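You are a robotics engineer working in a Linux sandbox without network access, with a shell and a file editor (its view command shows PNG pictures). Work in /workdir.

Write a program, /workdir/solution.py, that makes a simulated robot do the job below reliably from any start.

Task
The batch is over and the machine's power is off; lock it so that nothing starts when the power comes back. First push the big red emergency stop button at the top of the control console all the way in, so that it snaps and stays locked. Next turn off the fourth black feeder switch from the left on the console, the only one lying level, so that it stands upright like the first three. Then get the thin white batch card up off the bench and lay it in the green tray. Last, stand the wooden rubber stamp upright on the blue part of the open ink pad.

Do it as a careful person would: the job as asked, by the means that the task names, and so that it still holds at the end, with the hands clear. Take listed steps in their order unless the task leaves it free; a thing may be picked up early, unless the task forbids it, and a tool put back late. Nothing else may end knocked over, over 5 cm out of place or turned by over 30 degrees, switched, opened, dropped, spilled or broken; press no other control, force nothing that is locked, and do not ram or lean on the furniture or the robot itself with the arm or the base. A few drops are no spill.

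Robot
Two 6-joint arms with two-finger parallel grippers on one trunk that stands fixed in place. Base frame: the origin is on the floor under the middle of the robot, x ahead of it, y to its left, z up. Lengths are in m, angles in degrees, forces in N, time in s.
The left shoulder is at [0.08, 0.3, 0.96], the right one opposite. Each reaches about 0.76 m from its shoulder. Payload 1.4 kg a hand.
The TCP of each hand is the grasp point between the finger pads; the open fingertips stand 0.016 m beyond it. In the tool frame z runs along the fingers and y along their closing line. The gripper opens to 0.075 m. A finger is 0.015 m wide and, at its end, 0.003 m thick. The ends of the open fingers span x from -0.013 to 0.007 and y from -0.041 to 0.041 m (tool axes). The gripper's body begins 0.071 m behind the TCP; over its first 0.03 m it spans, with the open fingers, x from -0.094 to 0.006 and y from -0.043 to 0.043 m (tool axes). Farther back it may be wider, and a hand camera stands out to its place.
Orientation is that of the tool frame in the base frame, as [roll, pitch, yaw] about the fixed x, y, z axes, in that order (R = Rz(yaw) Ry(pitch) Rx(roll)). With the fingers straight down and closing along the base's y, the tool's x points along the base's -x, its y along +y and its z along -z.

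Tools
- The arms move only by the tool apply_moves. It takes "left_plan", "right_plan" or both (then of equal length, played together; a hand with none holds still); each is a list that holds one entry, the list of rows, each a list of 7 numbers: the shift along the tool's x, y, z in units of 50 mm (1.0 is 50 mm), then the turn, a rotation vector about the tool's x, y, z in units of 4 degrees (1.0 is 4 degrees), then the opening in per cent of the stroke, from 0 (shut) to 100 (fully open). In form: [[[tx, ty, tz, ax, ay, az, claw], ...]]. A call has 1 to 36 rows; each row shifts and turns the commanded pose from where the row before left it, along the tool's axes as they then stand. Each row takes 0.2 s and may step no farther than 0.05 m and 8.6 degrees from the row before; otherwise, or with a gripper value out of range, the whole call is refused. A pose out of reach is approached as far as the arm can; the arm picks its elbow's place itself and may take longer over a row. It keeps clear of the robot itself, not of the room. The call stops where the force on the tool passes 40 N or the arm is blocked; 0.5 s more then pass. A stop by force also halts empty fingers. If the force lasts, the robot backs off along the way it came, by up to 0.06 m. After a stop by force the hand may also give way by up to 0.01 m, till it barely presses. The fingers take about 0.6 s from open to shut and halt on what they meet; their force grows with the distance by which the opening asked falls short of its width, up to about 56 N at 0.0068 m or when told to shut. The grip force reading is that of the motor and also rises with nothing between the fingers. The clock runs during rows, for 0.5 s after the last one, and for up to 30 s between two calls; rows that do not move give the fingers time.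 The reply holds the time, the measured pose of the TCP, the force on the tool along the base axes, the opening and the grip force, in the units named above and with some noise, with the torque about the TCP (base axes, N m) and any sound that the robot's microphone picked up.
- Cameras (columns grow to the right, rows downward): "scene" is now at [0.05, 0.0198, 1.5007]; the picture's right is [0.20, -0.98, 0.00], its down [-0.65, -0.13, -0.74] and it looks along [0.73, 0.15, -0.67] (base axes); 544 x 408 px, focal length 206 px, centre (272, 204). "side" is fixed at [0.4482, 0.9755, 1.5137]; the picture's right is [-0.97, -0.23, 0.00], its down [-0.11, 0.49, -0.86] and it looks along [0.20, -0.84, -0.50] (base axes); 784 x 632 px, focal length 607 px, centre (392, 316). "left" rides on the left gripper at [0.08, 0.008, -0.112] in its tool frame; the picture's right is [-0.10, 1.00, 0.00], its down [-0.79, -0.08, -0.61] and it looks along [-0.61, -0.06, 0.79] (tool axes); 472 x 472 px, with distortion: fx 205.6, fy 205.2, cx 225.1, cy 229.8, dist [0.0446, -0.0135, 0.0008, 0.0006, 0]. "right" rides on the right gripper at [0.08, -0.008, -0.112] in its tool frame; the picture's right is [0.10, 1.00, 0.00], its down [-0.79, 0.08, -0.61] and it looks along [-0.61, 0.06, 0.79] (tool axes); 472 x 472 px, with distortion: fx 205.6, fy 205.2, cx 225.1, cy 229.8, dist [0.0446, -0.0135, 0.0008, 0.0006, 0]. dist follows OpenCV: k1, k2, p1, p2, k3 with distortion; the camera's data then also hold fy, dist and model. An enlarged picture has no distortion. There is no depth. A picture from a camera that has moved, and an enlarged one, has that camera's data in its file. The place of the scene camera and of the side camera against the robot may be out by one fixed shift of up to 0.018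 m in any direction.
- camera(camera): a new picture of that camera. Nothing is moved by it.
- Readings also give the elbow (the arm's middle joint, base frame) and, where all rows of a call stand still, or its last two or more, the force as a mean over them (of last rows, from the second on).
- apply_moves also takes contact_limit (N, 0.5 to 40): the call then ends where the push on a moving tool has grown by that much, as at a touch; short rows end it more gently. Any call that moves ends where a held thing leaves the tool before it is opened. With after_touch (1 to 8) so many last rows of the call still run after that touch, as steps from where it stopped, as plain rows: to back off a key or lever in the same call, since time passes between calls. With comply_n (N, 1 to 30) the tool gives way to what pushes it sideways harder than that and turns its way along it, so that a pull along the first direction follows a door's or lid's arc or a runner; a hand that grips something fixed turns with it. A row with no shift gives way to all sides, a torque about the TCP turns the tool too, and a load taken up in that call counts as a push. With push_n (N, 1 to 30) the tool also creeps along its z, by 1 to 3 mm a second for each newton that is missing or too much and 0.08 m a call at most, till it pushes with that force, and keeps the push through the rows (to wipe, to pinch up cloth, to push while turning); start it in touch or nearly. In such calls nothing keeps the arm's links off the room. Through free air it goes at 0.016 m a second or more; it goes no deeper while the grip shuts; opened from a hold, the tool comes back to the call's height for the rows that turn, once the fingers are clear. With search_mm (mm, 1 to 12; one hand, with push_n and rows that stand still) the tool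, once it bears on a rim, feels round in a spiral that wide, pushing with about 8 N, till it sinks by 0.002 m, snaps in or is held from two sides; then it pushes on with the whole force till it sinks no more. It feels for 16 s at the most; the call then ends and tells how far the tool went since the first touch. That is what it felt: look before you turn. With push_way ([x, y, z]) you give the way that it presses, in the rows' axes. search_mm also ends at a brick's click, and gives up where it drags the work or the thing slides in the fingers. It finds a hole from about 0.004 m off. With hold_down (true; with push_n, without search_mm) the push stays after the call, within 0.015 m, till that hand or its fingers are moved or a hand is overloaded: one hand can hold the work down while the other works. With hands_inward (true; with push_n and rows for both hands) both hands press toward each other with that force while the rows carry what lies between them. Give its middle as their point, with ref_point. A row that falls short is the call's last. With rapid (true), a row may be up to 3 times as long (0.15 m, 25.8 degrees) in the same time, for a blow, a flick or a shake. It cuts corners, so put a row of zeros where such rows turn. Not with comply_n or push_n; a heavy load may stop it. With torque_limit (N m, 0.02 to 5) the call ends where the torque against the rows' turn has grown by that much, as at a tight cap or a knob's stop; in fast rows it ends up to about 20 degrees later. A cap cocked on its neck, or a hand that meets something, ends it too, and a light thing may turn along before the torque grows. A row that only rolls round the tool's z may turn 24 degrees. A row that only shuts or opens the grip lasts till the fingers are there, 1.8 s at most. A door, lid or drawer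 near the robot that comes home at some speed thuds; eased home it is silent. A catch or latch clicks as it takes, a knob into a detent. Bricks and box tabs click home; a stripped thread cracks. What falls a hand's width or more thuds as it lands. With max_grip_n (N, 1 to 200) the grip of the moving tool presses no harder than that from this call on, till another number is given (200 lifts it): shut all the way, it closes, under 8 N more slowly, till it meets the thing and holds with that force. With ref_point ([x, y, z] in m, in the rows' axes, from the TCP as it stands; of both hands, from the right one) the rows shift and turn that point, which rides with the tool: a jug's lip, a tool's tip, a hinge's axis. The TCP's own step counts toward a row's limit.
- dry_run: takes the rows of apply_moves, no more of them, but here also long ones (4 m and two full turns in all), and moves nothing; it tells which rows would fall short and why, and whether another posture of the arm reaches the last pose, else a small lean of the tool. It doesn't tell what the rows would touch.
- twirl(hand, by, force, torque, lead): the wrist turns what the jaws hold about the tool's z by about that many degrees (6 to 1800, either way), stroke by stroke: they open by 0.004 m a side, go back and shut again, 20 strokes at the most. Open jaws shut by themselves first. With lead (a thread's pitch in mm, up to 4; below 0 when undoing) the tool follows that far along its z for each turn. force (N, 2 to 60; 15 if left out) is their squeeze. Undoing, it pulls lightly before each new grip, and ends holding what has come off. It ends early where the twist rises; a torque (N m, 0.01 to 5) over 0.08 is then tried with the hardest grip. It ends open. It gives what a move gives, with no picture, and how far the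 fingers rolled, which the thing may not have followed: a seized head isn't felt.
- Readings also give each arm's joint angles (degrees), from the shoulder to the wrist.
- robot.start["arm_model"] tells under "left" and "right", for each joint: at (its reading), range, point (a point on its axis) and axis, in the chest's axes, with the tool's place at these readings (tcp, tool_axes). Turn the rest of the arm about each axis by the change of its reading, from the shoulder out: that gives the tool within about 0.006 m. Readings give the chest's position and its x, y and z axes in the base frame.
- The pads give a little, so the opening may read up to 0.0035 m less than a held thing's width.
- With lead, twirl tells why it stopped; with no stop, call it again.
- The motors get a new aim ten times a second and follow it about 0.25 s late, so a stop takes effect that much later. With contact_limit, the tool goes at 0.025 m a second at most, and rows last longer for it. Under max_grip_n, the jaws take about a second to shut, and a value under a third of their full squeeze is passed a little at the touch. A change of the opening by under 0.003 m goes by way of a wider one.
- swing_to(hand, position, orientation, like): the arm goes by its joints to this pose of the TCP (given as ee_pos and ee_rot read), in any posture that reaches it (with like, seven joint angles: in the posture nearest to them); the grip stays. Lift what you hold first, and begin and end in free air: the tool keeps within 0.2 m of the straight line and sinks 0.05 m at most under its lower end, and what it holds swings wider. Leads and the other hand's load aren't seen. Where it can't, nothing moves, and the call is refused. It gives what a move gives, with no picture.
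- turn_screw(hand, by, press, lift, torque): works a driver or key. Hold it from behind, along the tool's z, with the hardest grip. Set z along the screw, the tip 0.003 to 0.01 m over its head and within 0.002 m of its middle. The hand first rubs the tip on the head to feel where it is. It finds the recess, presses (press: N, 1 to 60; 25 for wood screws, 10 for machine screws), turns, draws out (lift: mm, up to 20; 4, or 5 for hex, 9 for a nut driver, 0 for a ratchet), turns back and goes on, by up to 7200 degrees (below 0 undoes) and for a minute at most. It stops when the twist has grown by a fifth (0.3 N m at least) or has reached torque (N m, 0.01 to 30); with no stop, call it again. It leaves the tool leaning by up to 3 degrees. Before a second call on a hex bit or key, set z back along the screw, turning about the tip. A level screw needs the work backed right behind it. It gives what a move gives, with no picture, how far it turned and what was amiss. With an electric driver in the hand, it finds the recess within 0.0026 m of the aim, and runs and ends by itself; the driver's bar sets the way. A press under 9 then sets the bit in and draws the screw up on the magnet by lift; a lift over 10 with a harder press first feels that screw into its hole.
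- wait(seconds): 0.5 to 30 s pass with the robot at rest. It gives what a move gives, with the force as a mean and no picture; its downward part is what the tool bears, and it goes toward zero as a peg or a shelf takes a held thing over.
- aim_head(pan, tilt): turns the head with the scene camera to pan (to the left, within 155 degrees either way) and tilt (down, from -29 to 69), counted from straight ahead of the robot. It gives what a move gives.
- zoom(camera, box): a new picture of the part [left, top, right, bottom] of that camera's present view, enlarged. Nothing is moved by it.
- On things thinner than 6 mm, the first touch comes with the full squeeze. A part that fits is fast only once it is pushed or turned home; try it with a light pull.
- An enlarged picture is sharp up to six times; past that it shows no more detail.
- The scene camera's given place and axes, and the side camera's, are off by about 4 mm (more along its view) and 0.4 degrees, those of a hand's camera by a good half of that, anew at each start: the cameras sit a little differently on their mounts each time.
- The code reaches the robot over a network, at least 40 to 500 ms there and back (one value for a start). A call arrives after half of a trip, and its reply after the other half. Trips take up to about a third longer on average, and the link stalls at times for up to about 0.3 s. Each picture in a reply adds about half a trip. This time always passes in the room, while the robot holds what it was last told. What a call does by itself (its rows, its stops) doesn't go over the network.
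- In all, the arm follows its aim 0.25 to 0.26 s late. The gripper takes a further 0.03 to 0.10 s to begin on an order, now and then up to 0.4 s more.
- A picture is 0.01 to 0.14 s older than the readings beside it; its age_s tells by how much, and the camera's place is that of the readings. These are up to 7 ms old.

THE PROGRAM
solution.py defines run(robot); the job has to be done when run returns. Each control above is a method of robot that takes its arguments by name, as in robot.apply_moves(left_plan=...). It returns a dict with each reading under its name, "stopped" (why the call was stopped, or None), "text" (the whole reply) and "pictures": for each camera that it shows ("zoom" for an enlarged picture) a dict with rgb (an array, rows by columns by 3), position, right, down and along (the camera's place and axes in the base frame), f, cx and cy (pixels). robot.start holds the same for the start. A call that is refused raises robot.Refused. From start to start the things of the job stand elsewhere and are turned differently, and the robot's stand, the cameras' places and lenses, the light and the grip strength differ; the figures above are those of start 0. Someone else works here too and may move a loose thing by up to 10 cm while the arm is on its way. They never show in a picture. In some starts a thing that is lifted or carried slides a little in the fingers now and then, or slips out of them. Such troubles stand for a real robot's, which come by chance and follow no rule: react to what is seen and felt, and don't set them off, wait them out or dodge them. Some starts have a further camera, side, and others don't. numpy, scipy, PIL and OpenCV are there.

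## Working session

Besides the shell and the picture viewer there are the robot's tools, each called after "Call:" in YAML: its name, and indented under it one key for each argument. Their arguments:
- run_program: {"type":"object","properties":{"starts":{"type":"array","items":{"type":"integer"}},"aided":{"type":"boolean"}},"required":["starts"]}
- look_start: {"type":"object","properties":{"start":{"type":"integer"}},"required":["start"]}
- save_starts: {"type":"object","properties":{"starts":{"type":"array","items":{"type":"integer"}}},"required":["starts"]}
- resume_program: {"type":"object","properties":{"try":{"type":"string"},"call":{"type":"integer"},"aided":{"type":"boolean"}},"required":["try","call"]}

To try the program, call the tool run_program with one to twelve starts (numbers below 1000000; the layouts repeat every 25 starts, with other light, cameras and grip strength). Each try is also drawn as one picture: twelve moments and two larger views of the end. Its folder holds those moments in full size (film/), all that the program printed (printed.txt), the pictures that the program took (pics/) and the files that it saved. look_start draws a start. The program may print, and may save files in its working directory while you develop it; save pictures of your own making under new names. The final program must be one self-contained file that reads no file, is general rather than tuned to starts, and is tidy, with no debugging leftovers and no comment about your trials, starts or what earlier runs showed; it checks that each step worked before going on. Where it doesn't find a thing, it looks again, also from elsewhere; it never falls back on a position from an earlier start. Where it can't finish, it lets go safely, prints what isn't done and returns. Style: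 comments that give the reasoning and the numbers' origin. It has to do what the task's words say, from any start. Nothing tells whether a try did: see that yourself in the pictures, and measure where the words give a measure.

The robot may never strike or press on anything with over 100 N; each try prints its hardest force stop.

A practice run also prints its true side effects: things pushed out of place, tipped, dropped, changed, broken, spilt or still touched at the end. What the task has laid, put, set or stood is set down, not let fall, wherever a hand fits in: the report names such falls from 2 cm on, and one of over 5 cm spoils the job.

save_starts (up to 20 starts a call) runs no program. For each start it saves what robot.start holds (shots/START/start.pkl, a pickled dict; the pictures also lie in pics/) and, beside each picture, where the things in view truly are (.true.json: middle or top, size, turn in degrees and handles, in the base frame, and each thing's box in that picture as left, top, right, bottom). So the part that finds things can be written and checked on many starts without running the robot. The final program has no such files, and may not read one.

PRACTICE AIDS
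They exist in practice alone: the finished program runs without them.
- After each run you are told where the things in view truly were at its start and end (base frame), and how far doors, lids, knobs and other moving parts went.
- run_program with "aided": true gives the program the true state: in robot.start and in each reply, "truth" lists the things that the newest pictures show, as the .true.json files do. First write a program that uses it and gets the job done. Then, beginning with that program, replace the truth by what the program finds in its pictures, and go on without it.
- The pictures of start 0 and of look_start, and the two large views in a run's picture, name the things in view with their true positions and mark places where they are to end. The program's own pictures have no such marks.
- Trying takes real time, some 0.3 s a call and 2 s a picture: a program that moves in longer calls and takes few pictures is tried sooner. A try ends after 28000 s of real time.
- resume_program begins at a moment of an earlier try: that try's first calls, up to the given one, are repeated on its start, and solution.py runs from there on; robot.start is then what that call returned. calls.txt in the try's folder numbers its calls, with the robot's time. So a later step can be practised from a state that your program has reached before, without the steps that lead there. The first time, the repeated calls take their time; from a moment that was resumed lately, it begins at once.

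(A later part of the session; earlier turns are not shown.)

View /workdir/pics/m.png

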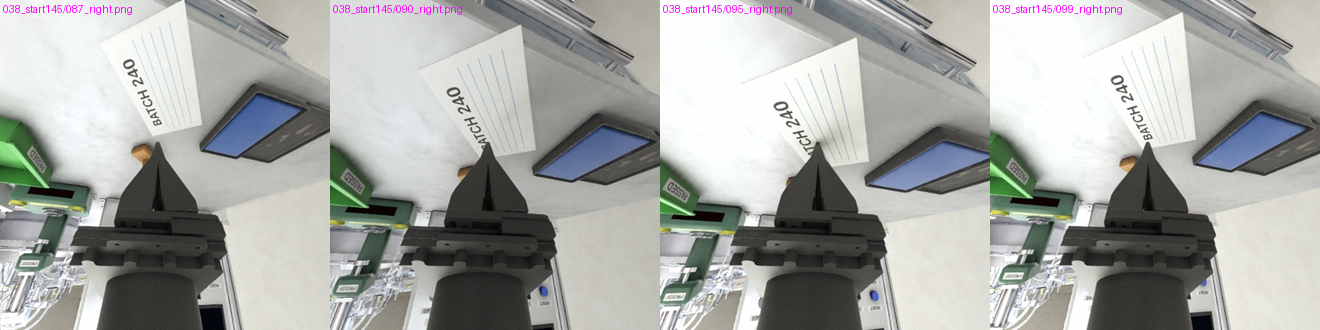

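Call:
run_program:
  starts: [149,150,151,176,152,153,154,155,157,159,160,161]

```text
start 149: the program ran to its end; ended at 301 s after 188 calls; force stops 0; side effects: none; picture: runs/039_start149/film.png
truly, at the start (base frame, m): emergency stop middle [0.788, 0.22, 1.175], slid to 0.0 (shut 0.0, open 0.008); end cap feeder switch middle [0.807, 0.317, 1.015], turned to 90.0 degrees (shut 0.0, open 90.0); index card middle [0.38, 0.108, 0.88], turned -116.0 degrees; passed tray middle [0.584, -0.065, 0.9], turned 114.0 degrees; rubber stamp middle [0.62, 0.157, 0.919], turned -39.0 degrees; ink pad top [0.5, 0.405, 0.894], turned 62.0 degrees; ink pad middle [0.468, 0.422, 0.888], turned 62.0 degrees; tools drawer middle [0.581, 0.22, 0.766], slid to 0.0 (shut 0.0, open 0.4); keys drawer middle [0.581, 0.22, 0.651], slid to 0.0 (shut 0.0, open 0.4); kitchen scale tare button middle [0.614, -0.515, 0.899], slid to -0.0 (shut 0.0, open 0.002); kitchen scale middle [0.7, -0.46, 0.889], turned -90.0 degrees
truly, at the end (base frame, m): emergency stop middle [0.796, 0.22, 1.175], slid to 0.008 (shut 0.0, open 0.008); end cap feeder switch middle [0.807, 0.317, 1.015], turned to -0.0 degrees (shut 0.0, open 90.0); index card middle [0.593, -0.065, 0.883], turned -71.0 degrees; passed tray middle [0.584, -0.065, 0.9], turned 114.0 degrees; rubber stamp middle [0.497, 0.392, 0.933], turned 60.0 degrees; ink pad top [0.5, 0.405, 0.894], turned 62.0 degrees
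truly, parts that move: emergency stop slides from 0 (shut) to 8 (open) mm: 0 at the start, 0 to 8 on the way, 8 at the end; end cap feeder switch turns from 0 (shut) to 90 (open) degrees: 90 at the start, -0 to 90 on the way, -0 at the end; tools drawer slides from 0 (shut) to 400 (open) mm: 0 at the start, 0 to 0 on the way, 0 at the end; keys drawer slides from 0 (shut) to 400 (open) mm: 0 at the start, 0 to 0 on the way, 0 at the end; kitchen scale tare button slides from 0 (shut) to 2 (open) mm: -0 at the start, -0 to -0 on the way, -0 at the end; index button slides from 0 (shut) to 4 (open) mm: -0 at the start, -0 to -0 on the way, -0 at the end; valve body feeder switch turns from 0 (shut) to 90 (open) degrees: 0 at the start, 0 to 0 on the way, 0 at the end; stop button slides from 0 (shut) to 4 (open) mm: -0 at the start, -0 to -0 on the way, -0 at the end
All four steps are done.

start 150: the program ran to its end; ended at 401 s after 214 calls; force stops 0; side effects: none; picture: runs/039_start150/film.png
truly, at the start (base frame, m): emergency stop middle [0.788, 0.32, 1.175], slid to 0.0 (shut 0.0, open 0.008); end cap feeder switch middle [0.807, 0.417, 1.015], turned to 90.0 degrees (shut 0.0, open 90.0); index card middle [0.438, 0.402, 0.88], turned -113.0 degrees; passed tray middle [0.617, 0.009, 0.9], turned 137.0 degrees; rubber stamp middle [0.504, 0.218, 0.919], turned 67.0 degrees; ink pad top [0.628, 0.415, 0.894], turned 9.0 degrees; tools drawer middle [0.581, 0.32, 0.766], slid to 0.0 (shut 0.0, open 0.4); kitchen scale tare button middle [0.614, -0.415, 0.899], slid to -0.0 (shut 0.0, open 0.002); ink pad middle [0.622, 0.451, 0.888], turned 9.0 degrees; keys drawer middle [0.581, 0.32, 0.651], slid to 0.0 (shut 0.0, open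 0.4); kitchen scale middle [0.7, -0.36, 0.889], turned -90.0 degrees
truly, at the end (base frame, m): emergency stop middle [0.796, 0.32, 1.175], slid to 0.008 (shut 0.0, open 0.008); end cap feeder switch middle [0.807, 0.417, 1.015], turned to -0.0 degrees (shut 0.0, open 90.0); index card middle [0.619, 0.001, 0.883], turned 146.0 degrees; passed tray middle [0.617, 0.009, 0.9], turned 137.0 degrees; rubber stamp middle [0.622, 0.415, 0.933], turned 9.0 degrees; ink pad top [0.628, 0.415, 0.894], turned 9.0 degrees
truly, parts that move: emergency stop slides from 0 (shut) to 8 (open) mm: 0 at the start, 0 to 8 on the way, 8 at the end; end cap feeder switch turns from 0 (shut) to 90 (open) degrees: 90 at the start, -0 to 90 on the way, -0 at the end; tools drawer slides from 0 (shut) to 400 (open) mm: 0 at the start, 0 to 0 on the way, 0 at the end; kitchen scale tare button slides from 0 (shut) to 2 (open) mm: -0 at the start, -0 to -0 on the way, -0 at the end; keys drawer slides from 0 (shut) to 400 (open) mm: 0 at the start, 0 to 0 on the way, 0 at the end; index button slides from 0 (shut) to 4 (open) mm: -0 at the start, -0 to -0 on the way, -0 at the end; slides button slides from 0 (shut) to 4 (open) mm: -0 at the start, -0 to -0 on the way, -0 at the end; feed rate knob turns from -120 (shut) to 120 (open) degrees: 0 at the start, 0 to 0 on the way, 0 at the end
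Looking again: the left hand does not find the card where it was
All four steps are done.

start 151: the program ran to its end; ended at 378 s after 274 calls; force stops 1, the hardest at 40 N; side effects: none; picture: runs/039_start151/film.png
truly, at the start (base frame, m): emergency stop middle [0.738, 0.22, 1.175], slid to 0.0 (shut 0.0, open 0.008); end cap feeder switch middle [0.757, 0.317, 1.015], turned to 90.0 degrees (shut 0.0, open 90.0); index card middle [0.349, 0.188, 0.88], turned 121.0 degrees; passed tray middle [0.545, 0.098, 0.9], turned -5.0 degrees; rubber stamp middle [0.476, 0.25, 0.919], turned 121.0 degrees; ink pad top [0.569, 0.435, 0.894], turned -174.0 degrees; ink pad middle [0.573, 0.399, 0.888], turned -174.0 degrees; kitchen scale middle [0.65, -0.46, 0.889], turned -90.0 degrees
truly, at the end (base frame, m): emergency stop middle [0.746, 0.22, 1.175], slid to 0.008 (shut 0.0, open 0.008); end cap feeder switch middle [0.757, 0.317, 1.015], turned to 0.0 degrees (shut 0.0, open 90.0); index card middle [0.546, 0.104, 0.883], turned 168.0 degrees; passed tray middle [0.545, 0.098, 0.9], turned -5.0 degrees; rubber stamp middle [0.564, 0.436, 0.933], turned -173.0 degrees; ink pad top [0.569, 0.435, 0.894], turned -174.0 degrees
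truly, parts that move: emergency stop slides from 0 (shut) to 8 (open) mm: 0 at the start, 0 to 8 on the way, 8 at the end; end cap feeder switch turns from 0 (shut) to 90 (open) degrees: 90 at the start, -0 to 90 on the way, 0 at the end; valve body feeder switch turns from 0 (shut) to 90 (open) degrees: 0 at the start, 0 to 0 on the way, 0 at the end; index button slides from 0 (shut) to 4 (open) mm: -0 at the start, -0 to -0 on the way, -0 at the end; stop button slides from 0 (shut) to 4 (open) mm: -0 at the start, -0 to -0 on the way, -0 at the end; slides button slides from 0 (shut) to 4 (open) mm: -0 at the start, -0 to -0 on the way, -0 at the end; main housing feeder switch turns from 0 (shut) to 90 (open) degrees: 0 at the start, 0 to 0 on the way, 0 at the end; start button slides from 0 (shut) to 4 (open) mm: -0 at the start, -0 to -0 on the way, -0 at the end
Looking again: the fingers have only caught the card's rim
All four steps are done.

start 176: the program ran to its end; ended at 367 s after 237 calls; force stops 0; side effects: none; picture: runs/039_start176/film.png
truly, at the start (base frame, m): emergency stop middle [0.738, 0.22, 1.175], slid to 0.0 (shut 0.0, open 0.008); end cap feeder switch middle [0.757, 0.317, 1.015], turned to 90.0 degrees (shut 0.0, open 90.0); index card middle [0.349, 0.188, 0.88], turned 121.0 degrees; passed tray middle [0.545, 0.098, 0.9], turned -5.0 degrees; rubber stamp middle [0.476, 0.25, 0.919], turned 121.0 degrees; ink pad top [0.569, 0.435, 0.894], turned -174.0 degrees; kitchen scale tare button middle [0.564, -0.515, 0.899], slid to -0.0 (shut 0.0, open 0.002); ink pad middle [0.573, 0.399, 0.888], turned -174.0 degrees; kitchen scale middle [0.65, -0.46, 0.889], turned -90.0 degrees
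truly, at the end (base frame, m): emergency stop middle [0.746, 0.22, 1.175], slid to 0.008 (shut 0.0, open 0.008); end cap feeder switch middle [0.757, 0.317, 1.015], turned to -0.0 degrees (shut 0.0, open 90.0); index card middle [0.54, 0.108, 0.883], turned 171.0 degrees; passed tray middle [0.545, 0.098, 0.9], turned -5.0 degrees; rubber stamp middle [0.561, 0.436, 0.933], turned -174.0 degrees; ink pad top [0.569, 0.435, 0.894], turned -174.0 degrees
truly, parts that move: emergency stop slides from 0 (shut) to 8 (open) mm: 0 at the start, 0 to 8 on the way, 8 at the end; end cap feeder switch turns from 0 (shut) to 90 (open) degrees: 90 at the start, -0 to 90 on the way, -0 at the end; kitchen scale tare button slides from 0 (shut) to 2 (open) mm: -0 at the start, -0 to -0 on the way, -0 at the end; index button slides from 0 (shut) to 4 (open) mm: -0 at the start, -0 to -0 on the way, -0 at the end; valve body feeder switch turns from 0 (shut) to 90 (open) degrees: 0 at the start, 0 to 0 on the way, 0 at the end; stop button slides from 0 (shut) to 4 (open) mm: -0 at the start, -0 to -0 on the way, -0 at the end; slides button slides from 0 (shut) to 4 (open) mm: -0 at the start, -0 to -0 on the way, -0 at the end; feed rate knob turns from -120 (shut) to 120 (open) degrees: 0 at the start, 0 to 0 on the way, 0 at the end
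All four steps are done.

start 152: the program ran to its end; ended at 332 s after 199 calls; force stops 1, the hardest at 40 N; side effects: none; picture: runs/039_start152/film.png
truly, at the start (base frame, m): emergency stop middle [0.788, -0.23, 1.175], slid to 0.0 (shut 0.0, open 0.008); end cap feeder switch middle [0.807, -0.133, 1.015], turned to 90.0 degrees (shut 0.0, open 90.0); index card middle [0.471, -0.237, 0.88], turned -180.0 degrees; passed tray middle [0.454, -0.412, 0.9], turned -22.0 degrees; rubber stamp middle [0.461, -0.164, 0.919], turned -122.0 degrees; ink pad top [0.415, 0.065, 0.894], turned -158.0 degrees; ink pad middle [0.429, 0.031, 0.888], turned -158.0 degrees; tools drawer middle [0.581, -0.23, 0.766], slid to 0.0 (shut 0.0, open 0.4); keys drawer middle [0.581, -0.23, 0.651], slid to 0.0 (shut 0.0, open 0.4)
truly, at the end (base frame, m): emergency stop middle [0.796, -0.23, 1.175], slid to 0.008 (shut 0.0, open 0.008); end cap feeder switch middle [0.807, -0.133, 1.015], turned to -0.0 degrees (shut 0.0, open 90.0); index card middle [0.451, -0.421, 0.883], turned 163.0 degrees; passed tray middle [0.454, -0.412, 0.9], turned -22.0 degrees; rubber stamp middle [0.411, 0.065, 0.933], turned -159.0 degrees; ink pad top [0.415, 0.065, 0.894], turned -158.0 degrees
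truly, parts that move: emergency stop slides from 0 (shut) to 8 (open) mm: 0 at the start, 0 to 8 on the way, 8 at the end; end cap feeder switch turns from 0 (shut) to 90 (open) degrees: 90 at the start, -0 to 90 on the way, -0 at the end; tools drawer slides from 0 (shut) to 400 (open) mm: 0 at the start, 0 to 0 on the way, 0 at the end; keys drawer slides from 0 (shut) to 400 (open) mm: 0 at the start, 0 to 0 on the way, 0 at the end; reset button slides from 0 (shut) to 4 (open) mm: -0 at the start, -0 to -0 on the way, -0 at the end; spare housing feeder switch turns from 0 (shut) to 90 (open) degrees: 0 at the start, 0 to 0 on the way, 0 at the end; start button slides from 0 (shut) to 4 (open) mm: -0 at the start, -0 to -0 on the way, -0 at the end; main housing feeder switch turns from 0 (shut) to 90 (open) degrees: 0 at the start, 0 to 0 on the way, 0 at the end
All four steps are done.

start 153: the program ran to its end; ended at 358 s after 209 calls; force stops 1, the hardest at 40 N; side effects: none; picture: runs/039_start153/film.png
truly, at the start (base frame, m): emergency stop middle [0.791, 0.253, 1.175], slid to 0.0 (shut 0.0, open 0.008); end cap feeder switch middle [0.736, 0.335, 1.015], turned to 90.0 degrees (shut 0.0, open 90.0); index card middle [0.51, 0.071, 0.88], turned 59.0 degrees; passed tray middle [0.691, -0.117, 0.9], turned 15.0 degrees; rubber stamp middle [0.64, 0.078, 0.919], turned 34.0 degrees; ink pad top [0.398, 0.226, 0.894], turned -149.0 degrees; ink pad middle [0.416, 0.195, 0.888], turned -149.0 degrees; main switch middle [0.606, 0.465, 0.932], turned to 0.0 degrees (shut 0.0, open 90.0); spare housing feeder switch middle [0.596, 0.475, 1.015], turned to 0.0 degrees (shut 0.0, open 90.0); main housing feeder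 switch middle [0.642, 0.429, 1.015], turned to 0.0 degrees (shut 0.0, open 90.0); reset button middle [0.599, 0.479, 1.085], slid to -0.0 (shut 0.0, open 0.004); air shut-off valve middle [0.692, 0.381, 0.932], turned to 90.0 degrees (shut 0.0, open 90.0); start button middle [0.646, 0.432, 1.085], slid to -0.0 (shut 0.0, open 0.004); valve body feeder switch middle [0.689, 0.382, 1.015], turned to 0.0 degrees (shut 0.0, open 90.0); stop button middle [0.692, 0.385, 1.085], slid to -0.0 (shut 0.0, open 0.004)
truly, at the end (base frame, m): emergency stop middle [0.796, 0.259, 1.175], slid to 0.008 (shut 0.0, open 0.008); end cap feeder switch middle [0.736, 0.335, 1.015], turned to 0.0 degrees (shut 0.0, open 90.0); index card middle [0.695, -0.12, 0.883], turned 17.0 degrees; passed tray middle [0.691, -0.117, 0.9], turned 15.0 degrees; rubber stamp middle [0.396, 0.228, 0.933], turned 32.0 degrees; ink pad top [0.398, 0.226, 0.894], turned -149.0 degrees
truly, parts that move: emergency stop slides from 0 (shut) to 8 (open) mm: 0 at the start, 0 to 8 on the way, 8 at the end; end cap feeder switch turns from 0 (shut) to 90 (open) degrees: 90 at the start, -0 to 90 on the way, 0 at the end; main switch turns from 0 (shut) to 90 (open) degrees: 0 at the start, 0 to 0 on the way, 0 at the end; spare housing feeder switch turns from 0 (shut) to 90 (open) degrees: 0 at the start, 0 to 0 on the way, 0 at the end; main housing feeder switch turns from 0 (shut) to 90 (open) degrees: 0 at the start, 0 to 0 on the way, 0 at the end; reset button slides from 0 (shut) to 4 (open) mm: -0 at the start, -0 to -0 on the way, -0 at the end; air shut-off valve turns from 0 (shut) to 90 (open) degrees: 90 at the start, 90 to 90 on the way, 90 at the end; start button slides from 0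 (shut) to 4 (open) mm: -0 at the start, -0 to -0 on the way, -0 at the end
All four steps are done.

start 154: the program ran to its end; ended at 363 s after 210 calls; force stops 1, the hardest at 40 N; side effects: none; picture: runs/039_start154/film.png
truly, at the start (base frame, m): emergency stop middle [0.738, 0.32, 1.175], slid to 0.0 (shut 0.0, open 0.008); end cap feeder switch middle [0.757, 0.417, 1.015], turned to 90.0 degrees (shut 0.0, open 90.0); index card middle [0.385, 0.259, 0.88], turned 179.0 degrees; passed tray middle [0.463, 0.008, 0.9], turned 165.0 degrees; rubber stamp middle [0.646, 0.319, 0.919], turned -138.0 degrees; ink pad top [0.357, 0.6, 0.894], turned -128.0 degrees; ink pad middle [0.385, 0.578, 0.888], turned -128.0 degrees; kitchen scale tare button middle [0.564, -0.415, 0.899], slid to -0.0 (shut 0.0, open 0.002); tools drawer middle [0.531, 0.32, 0.766], slid to 0.0 (shut 0.0, open 0.4); kitchen scale middle [0.65, -0.36, 0.889], turned -90.0 degrees; left cupboard door middle [0.319, -0.573, 0.466], turned to 0.0 degrees (shut 0.0, open 110.0)
truly, at the end (base frame, m): emergency stop middle [0.746, 0.32, 1.175], slid to 0.008 (shut 0.0, open 0.008); end cap feeder switch middle [0.757, 0.417, 1.015], turned to -0.0 degrees (shut 0.0, open 90.0); index card middle [0.464, 0.01, 0.883], turned 156.0 degrees; passed tray middle [0.463, 0.008, 0.9], turned 165.0 degrees; rubber stamp middle [0.348, 0.6, 0.933], turned -130.0 degrees; ink pad top [0.357, 0.6, 0.894], turned -128.0 degrees; ink pad middle [0.385, 0.578, 0.888], turned -128.0 degrees
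truly, parts that move: emergency stop slides from 0 (shut) to 8 (open) mm: 0 at the start, 0 to 8 on the way, 8 at the end; end cap feeder switch turns from 0 (shut) to 90 (open) degrees: 90 at the start, -0 to 90 on the way, -0 at the end; kitchen scale tare button slides from 0 (shut) to 2 (open) mm: -0 at the start, -0 to -0 on the way, -0 at the end; tools drawer slides from 0 (shut) to 400 (open) mm: 0 at the start, 0 to 0 on the way, 0 at the end; left cupboard door turns from 0 (shut) to 110 (open) degrees: 0 at the start, 0 to 0 on the way, 0 at the end; index button slides from 0 (shut) to 4 (open) mm: -0 at the start, -0 to -0 on the way, -0 at the end; slides button slides from 0 (shut) to 4 (open) mm: -0 at the start, -0 to -0 on the way, -0 at the end; feed rate knob turns from -120 (shut) to 120 (open) degrees: 0 at the start, 0 to 0 on the way, 0 at the end
All four steps are done.

start 155: the program ran to its end; ended at 407 s after 243 calls; force stops 0; side effects: none; picture: runs/039_start155/film.png
truly, at the start (base frame, m): emergency stop middle [0.788, -0.23, 1.175], slid to 0.0 (shut 0.0, open 0.008); end cap feeder switch middle [0.807, -0.133, 1.015], turned to 90.0 degrees (shut 0.0, open 90.0); index card middle [0.519, -0.242, 0.88], turned 180.0 degrees; passed tray middle [0.522, -0.481, 0.9], turned -144.0 degrees; rubber stamp middle [0.525, -0.322, 0.919], turned -168.0 degrees; ink pad top [0.474, 0.039, 0.894], turned -167.0 degrees; ink pad middle [0.482, 0.004, 0.888], turned -167.0 degrees; tools drawer middle [0.581, -0.23, 0.766], slid to 0.0 (shut 0.0, open 0.4); keys drawer middle [0.581, -0.23, 0.651], slid to 0.0 (shut 0.0, open 0.4)
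truly, at the end (base frame, m): emergency stop middle [0.796, -0.23, 1.175], slid to 0.008 (shut 0.0, open 0.008); end cap feeder switch middle [0.807, -0.133, 1.015], turned to 0.1 degrees (shut 0.0, open 90.0); index card middle [0.535, -0.486, 0.883], turned -141.0 degrees; passed tray middle [0.522, -0.481, 0.9], turned -144.0 degrees; rubber stamp middle [0.471, 0.038, 0.933], turned -167.0 degrees; ink pad top [0.474, 0.039, 0.894], turned -167.0 degrees
truly, parts that move: emergency stop slides from 0 (shut) to 8 (open) mm: 0 at the start, 0 to 8 on the way, 8 at the end; end cap feeder switch turns from 0 (shut) to 90 (open) degrees: 90 at the start, -0 to 90 on the way, 0.1 at the end; tools drawer slides from 0 (shut) to 400 (open) mm: 0 at the start, 0 to 0 on the way, 0 at the end; keys drawer slides from 0 (shut) to 400 (open) mm: 0 at the start, 0 to 0 on the way, 0 at the end; reset button slides from 0 (shut) to 4 (open) mm: -0 at the start, -0 to -0 on the way, -0 at the end; spare housing feeder switch turns from 0 (shut) to 90 (open) degrees: 0 at the start, 0 to 0 on the way, 0 at the end; start button slides from 0 (shut) to 4 (open) mm: -0 at the start, -0 to -0 on the way, -0 at the end; main housing feeder switch turns from 0 (shut) to 90 (open) degrees: 0 at the start, 0 to 0 on the way, 0 at the end
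All four steps are done.

start 157: the program ran to its end; ended at 333 s after 200 calls; force stops 0; side effects: none; picture: runs/039_start157/film.png
truly, at the start (base frame, m): emergency stop middle [0.788, 0.27, 1.175], slid to 0.0 (shut 0.0, open 0.008); end cap feeder switch middle [0.807, 0.367, 1.015], turned to 90.0 degrees (shut 0.0, open 90.0); index card middle [0.465, 0.292, 0.88], turned 114.0 degrees; passed tray middle [0.613, 0.024, 0.9], turned 161.0 degrees; rubber stamp middle [0.62, 0.299, 0.919], turned 117.0 degrees; ink pad top [0.374, 0.483, 0.894], turned -168.0 degrees; ink pad middle [0.381, 0.448, 0.888], turned -168.0 degrees; tools drawer middle [0.581, 0.27, 0.766], slid to 0.0 (shut 0.0, open 0.4); keys drawer middle [0.581, 0.27, 0.651], slid to 0.0 (shut 0.0, open 0.4); kitchen scale middle [0.7, -0.41, 0.889], turned -90.0 degrees
truly, at the end (base frame, m): emergency stop middle [0.796, 0.27, 1.175], slid to 0.008 (shut 0.0, open 0.008); end cap feeder switch middle [0.807, 0.367, 1.015], turned to -0.0 degrees (shut 0.0, open 90.0); index card middle [0.619, 0.031, 0.883], turned 155.0 degrees; passed tray middle [0.613, 0.024, 0.9], turned 161.0 degrees; rubber stamp middle [0.373, 0.479, 0.933], turned -166.0 degrees; ink pad top [0.374, 0.483, 0.894], turned -168.0 degrees; ink pad middle [0.381, 0.448, 0.888], turned -168.0 degrees
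truly, parts that move: emergency stop slides from 0 (shut) to 8 (open) mm: 0 at the start, 0 to 8 on the way, 8 at the end; end cap feeder switch turns from 0 (shut) to 90 (open) degrees: 90 at the start, -0 to 90 on the way, -0 at the end; tools drawer slides from 0 (shut) to 400 (open) mm: 0 at the start, 0 to 0 on the way, 0 at the end; keys drawer slides from 0 (shut) to 400 (open) mm: 0 at the start, 0 to 0 on the way, 0 at the end; index button slides from 0 (shut) to 4 (open) mm: -0 at the start, -0 to -0 on the way, -0 at the end; slides button slides from 0 (shut) to 4 (open) mm: -0 at the start, -0 to -0 on the way, -0 at the end; valve body feeder switch turns from 0 (shut) to 90 (open) degrees: 0 at the start, 0 to 0 on the way, 0 at the end; stop button slides from 0 (shut) to 4 (open) mm: -0 at the start, -0 to -0 on the way, -0 at the end
Looking again: the left hand does not find the card where it was
All four steps are done.

start 159: the program ran to its end; ended at 336 s after 192 calls; force stops 0; side effects: none; picture: runs/039_start159/film.png
truly, at the start (base frame, m): emergency stop middle [0.788, 0.32, 1.175], slid to 0.0 (shut 0.0, open 0.008); end cap feeder switch middle [0.807, 0.417, 1.015], turned to 90.0 degrees (shut 0.0, open 90.0); index card middle [0.388, 0.246, 0.88], turned 124.0 degrees; passed tray middle [0.542, 0.039, 0.9], turned -107.0 degrees; rubber stamp middle [0.707, 0.279, 0.919], turned 16.0 degrees; ink pad top [0.599, 0.463, 0.894], turned -57.0 degrees; tools drawer middle [0.581, 0.32, 0.766], slid to 0.0 (shut 0.0, open 0.4); kitchen scale tare button middle [0.614, -0.415, 0.899], slid to -0.0 (shut 0.0, open 0.002); ink pad middle [0.63, 0.483, 0.888], turned -57.0 degrees; keys drawer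 middle [0.581, 0.32, 0.651], slid to 0.0 (shut 0.0, open 0.4); kitchen scale middle [0.7, -0.36, 0.889], turned -90.0 degrees
truly, at the end (base frame, m): emergency stop middle [0.796, 0.32, 1.175], slid to 0.008 (shut 0.0, open 0.008); end cap feeder switch middle [0.807, 0.417, 1.015], turned to -0.0 degrees (shut 0.0, open 90.0); index card middle [0.552, 0.037, 0.883], turned 78.0 degrees; passed tray middle [0.542, 0.039, 0.9], turned -107.0 degrees; rubber stamp middle [0.599, 0.46, 0.933], turned 122.0 degrees; ink pad top [0.599, 0.463, 0.894], turned -57.0 degrees
truly, parts that move: emergency stop slides from 0 (shut) to 8 (open) mm: 0 at the start, 0 to 8 on the way, 8 at the end; end cap feeder switch turns from 0 (shut) to 90 (open) degrees: 90 at the start, -0 to 90 on the way, -0 at the end; tools drawer slides from 0 (shut) to 400 (open) mm: 0 at the start, 0 to 0 on the way, 0 at the end; kitchen scale tare button slides from 0 (shut) to 2 (open) mm: -0 at the start, -0 to -0 on the way, -0 at the end; keys drawer slides from 0 (shut) to 400 (open) mm: 0 at the start, 0 to 0 on the way, 0 at the end; slides button slides from 0 (shut) to 4 (open) mm: -0 at the start, -0 to -0 on the way, -0 at the end; index button slides from 0 (shut) to 4 (open) mm: -0 at the start, -0 to -0 on the way, -0 at the end; feed rate knob turns from -120 (shut) to 120 (open) degrees: 0 at the start, 0 to 0 on the way, 0 at the end
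All four steps are done.

start 160: the program ran to its end; ended at 394 s after 220 calls; force stops 1, the hardest at 40 N; side effects: none; picture: runs/039_start160/film.png
truly, at the start (base frame, m): emergency stop middle [0.791, 0.253, 1.175], slid to 0.0 (shut 0.0, open 0.008); end cap feeder switch middle [0.736, 0.335, 1.015], turned to 90.0 degrees (shut 0.0, open 90.0); index card middle [0.533, 0.035, 0.88], turned 19.0 degrees; passed tray middle [0.718, -0.091, 0.9], turned -142.0 degrees; rubber stamp middle [0.682, 0.174, 0.919], turned -149.0 degrees; ink pad top [0.482, 0.223, 0.894], turned -34.0 degrees; ink pad middle [0.502, 0.253, 0.888], turned -34.0 degrees; main switch middle [0.606, 0.465, 0.932], turned to 0.0 degrees (shut 0.0, open 90.0); spare housing feeder switch middle [0.596, 0.475, 1.015], turned to 0.0 degrees (shut 0.0, open 90.0); main housing feeder switch middle [0.642, 0.429, 1.015], turned to 0.0 degrees (shut 0.0, open 90.0); reset button middle [0.599, 0.479, 1.085], slid to -0.0 (shut 0.0, open 0.004); air shut-off valve middle [0.692, 0.381, 0.932], turned to 90.0 degrees (shut 0.0, open 90.0); start button middle [0.646, 0.432, 1.085], slid to -0.0 (shut 0.0, open 0.004); valve body feeder switch middle [0.689, 0.382, 1.015], turned to 0.0 degrees (shut 0.0, open 90.0); stop button middle [0.692, 0.385, 1.085], slid to -0.0 (shut 0.0, open 0.004)
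truly, at the end (base frame, m): emergency stop middle [0.796, 0.259, 1.175], slid to 0.008 (shut 0.0, open 0.008); end cap feeder switch middle [0.736, 0.335, 1.015], turned to 0.1 degrees (shut 0.0, open 90.0); index card middle [0.721, -0.091, 0.883], turned 31.0 degrees; passed tray middle [0.718, -0.091, 0.9], turned -142.0 degrees; rubber stamp middle [0.478, 0.234, 0.933], turned 145.0 degrees; ink pad top [0.482, 0.223, 0.894], turned -34.0 degrees
truly, parts that move: emergency stop slides from 0 (shut) to 8 (open) mm: 0 at the start, 0 to 8 on the way, 8 at the end; end cap feeder switch turns from 0 (shut) to 90 (open) degrees: 90 at the start, 0.1 to 90 on the way, 0.1 at the end; main switch turns from 0 (shut) to 90 (open) degrees: 0 at the start, 0 to 0 on the way, 0 at the end; spare housing feeder switch turns from 0 (shut) to 90 (open) degrees: 0 at the start, 0 to 0 on the way, 0 at the end; main housing feeder switch turns from 0 (shut) to 90 (open) degrees: 0 at the start, 0 to 0 on the way, 0 at the end; reset button slides from 0 (shut) to 4 (open) mm: -0 at the start, -0 to -0 on the way, -0 at the end; air shut-off valve turns from 0 (shut) to 90 (open) degrees: 90 at the start, 90 to 90 on the way, 90 at the end; start button slides from 0 (shut) to 4 (open) mm: -0 at the start, -0 to -0 on the way, -0 at the end
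All four steps are done.

start 161: the program ran to its end; ended at 411 s after 259 calls; force stops 0; side effects: none; picture: runs/039_start161/film.png
truly, at the start (base frame, m): emergency stop middle [0.788, 0.22, 1.175], slid to 0.0 (shut 0.0, open 0.008); end cap feeder switch middle [0.807, 0.317, 1.015], turned to 90.0 degrees (shut 0.0, open 90.0); index card middle [0.395, 0.199, 0.88], turned -106.0 degrees; passed tray middle [0.571, -0.067, 0.9], turned -176.0 degrees; rubber stamp middle [0.501, 0.105, 0.919], turned -23.0 degrees; ink pad top [0.581, 0.404, 0.894], turned -48.0 degrees; ink pad middle [0.608, 0.428, 0.888], turned -48.0 degrees; tools drawer middle [0.581, 0.22, 0.766], slid to 0.0 (shut 0.0, open 0.4); kitchen scale tare button middle [0.614, -0.515, 0.899], slid to -0.0 (shut 0.0, open 0.002); keys drawer middle [0.581, 0.22, 0.651], slid to 0.0 (shut 0.0, open 0.4); kitchen scale middle [0.7, -0.46, 0.889], turned -90.0 degrees
truly, at the end (base frame, m): emergency stop middle [0.796, 0.22, 1.175], slid to 0.008 (shut 0.0, open 0.008); end cap feeder switch middle [0.807, 0.317, 1.015], turned to -0.0 degrees (shut 0.0, open 90.0); index card middle [0.57, -0.073, 0.883], turned -173.0 degrees; passed tray middle [0.571, -0.067, 0.9], turned -176.0 degrees; rubber stamp middle [0.569, 0.407, 0.933], turned -46.0 degrees; ink pad top [0.581, 0.404, 0.894], turned -48.0 degrees
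truly, parts that move: emergency stop slides from 0 (shut) to 8 (open) mm: 0 at the start, 0 to 8 on the way, 8 at the end; end cap feeder switch turns from 0 (shut) to 90 (open) degrees: 90 at the start, -0 to 90 on the way, -0 at the end; tools drawer slides from 0 (shut) to 400 (open) mm: 0 at the start, 0 to 0 on the way, 0 at the end; kitchen scale tare button slides from 0 (shut) to 2 (open) mm: -0 at the start, -0 to -0 on the way, -0 at the end; keys drawer slides from 0 (shut) to 400 (open) mm: 0 at the start, 0 to 0 on the way, 0 at the end; index button slides from 0 (shut) to 4 (open) mm: -0 at the start, -0 to -0 on the way, -0 at the end; stop button slides from 0 (shut) to 4 (open) mm: -0 at the start, -0 to -0 on the way, -0 at the end; valve body feeder switch turns from 0 (shut) to 90 (open) degrees: 0 at the start, 0 to 0 on the way, 0 at the end
Looking again: the left hand does not find the card where it was
All four steps are done.
```

```bash
cd /workdir && cmp solution.py dev/final_ctx6b.py && echo identical && python3 -m py_compile solution.py && echo compiles && wc -l solution.py && grep -nE "open\(|pickle|truth|imwrite|\.save\(|np\.load|json\." solution.py | head
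```

```text
identical
compiles
2034 solution.py
```

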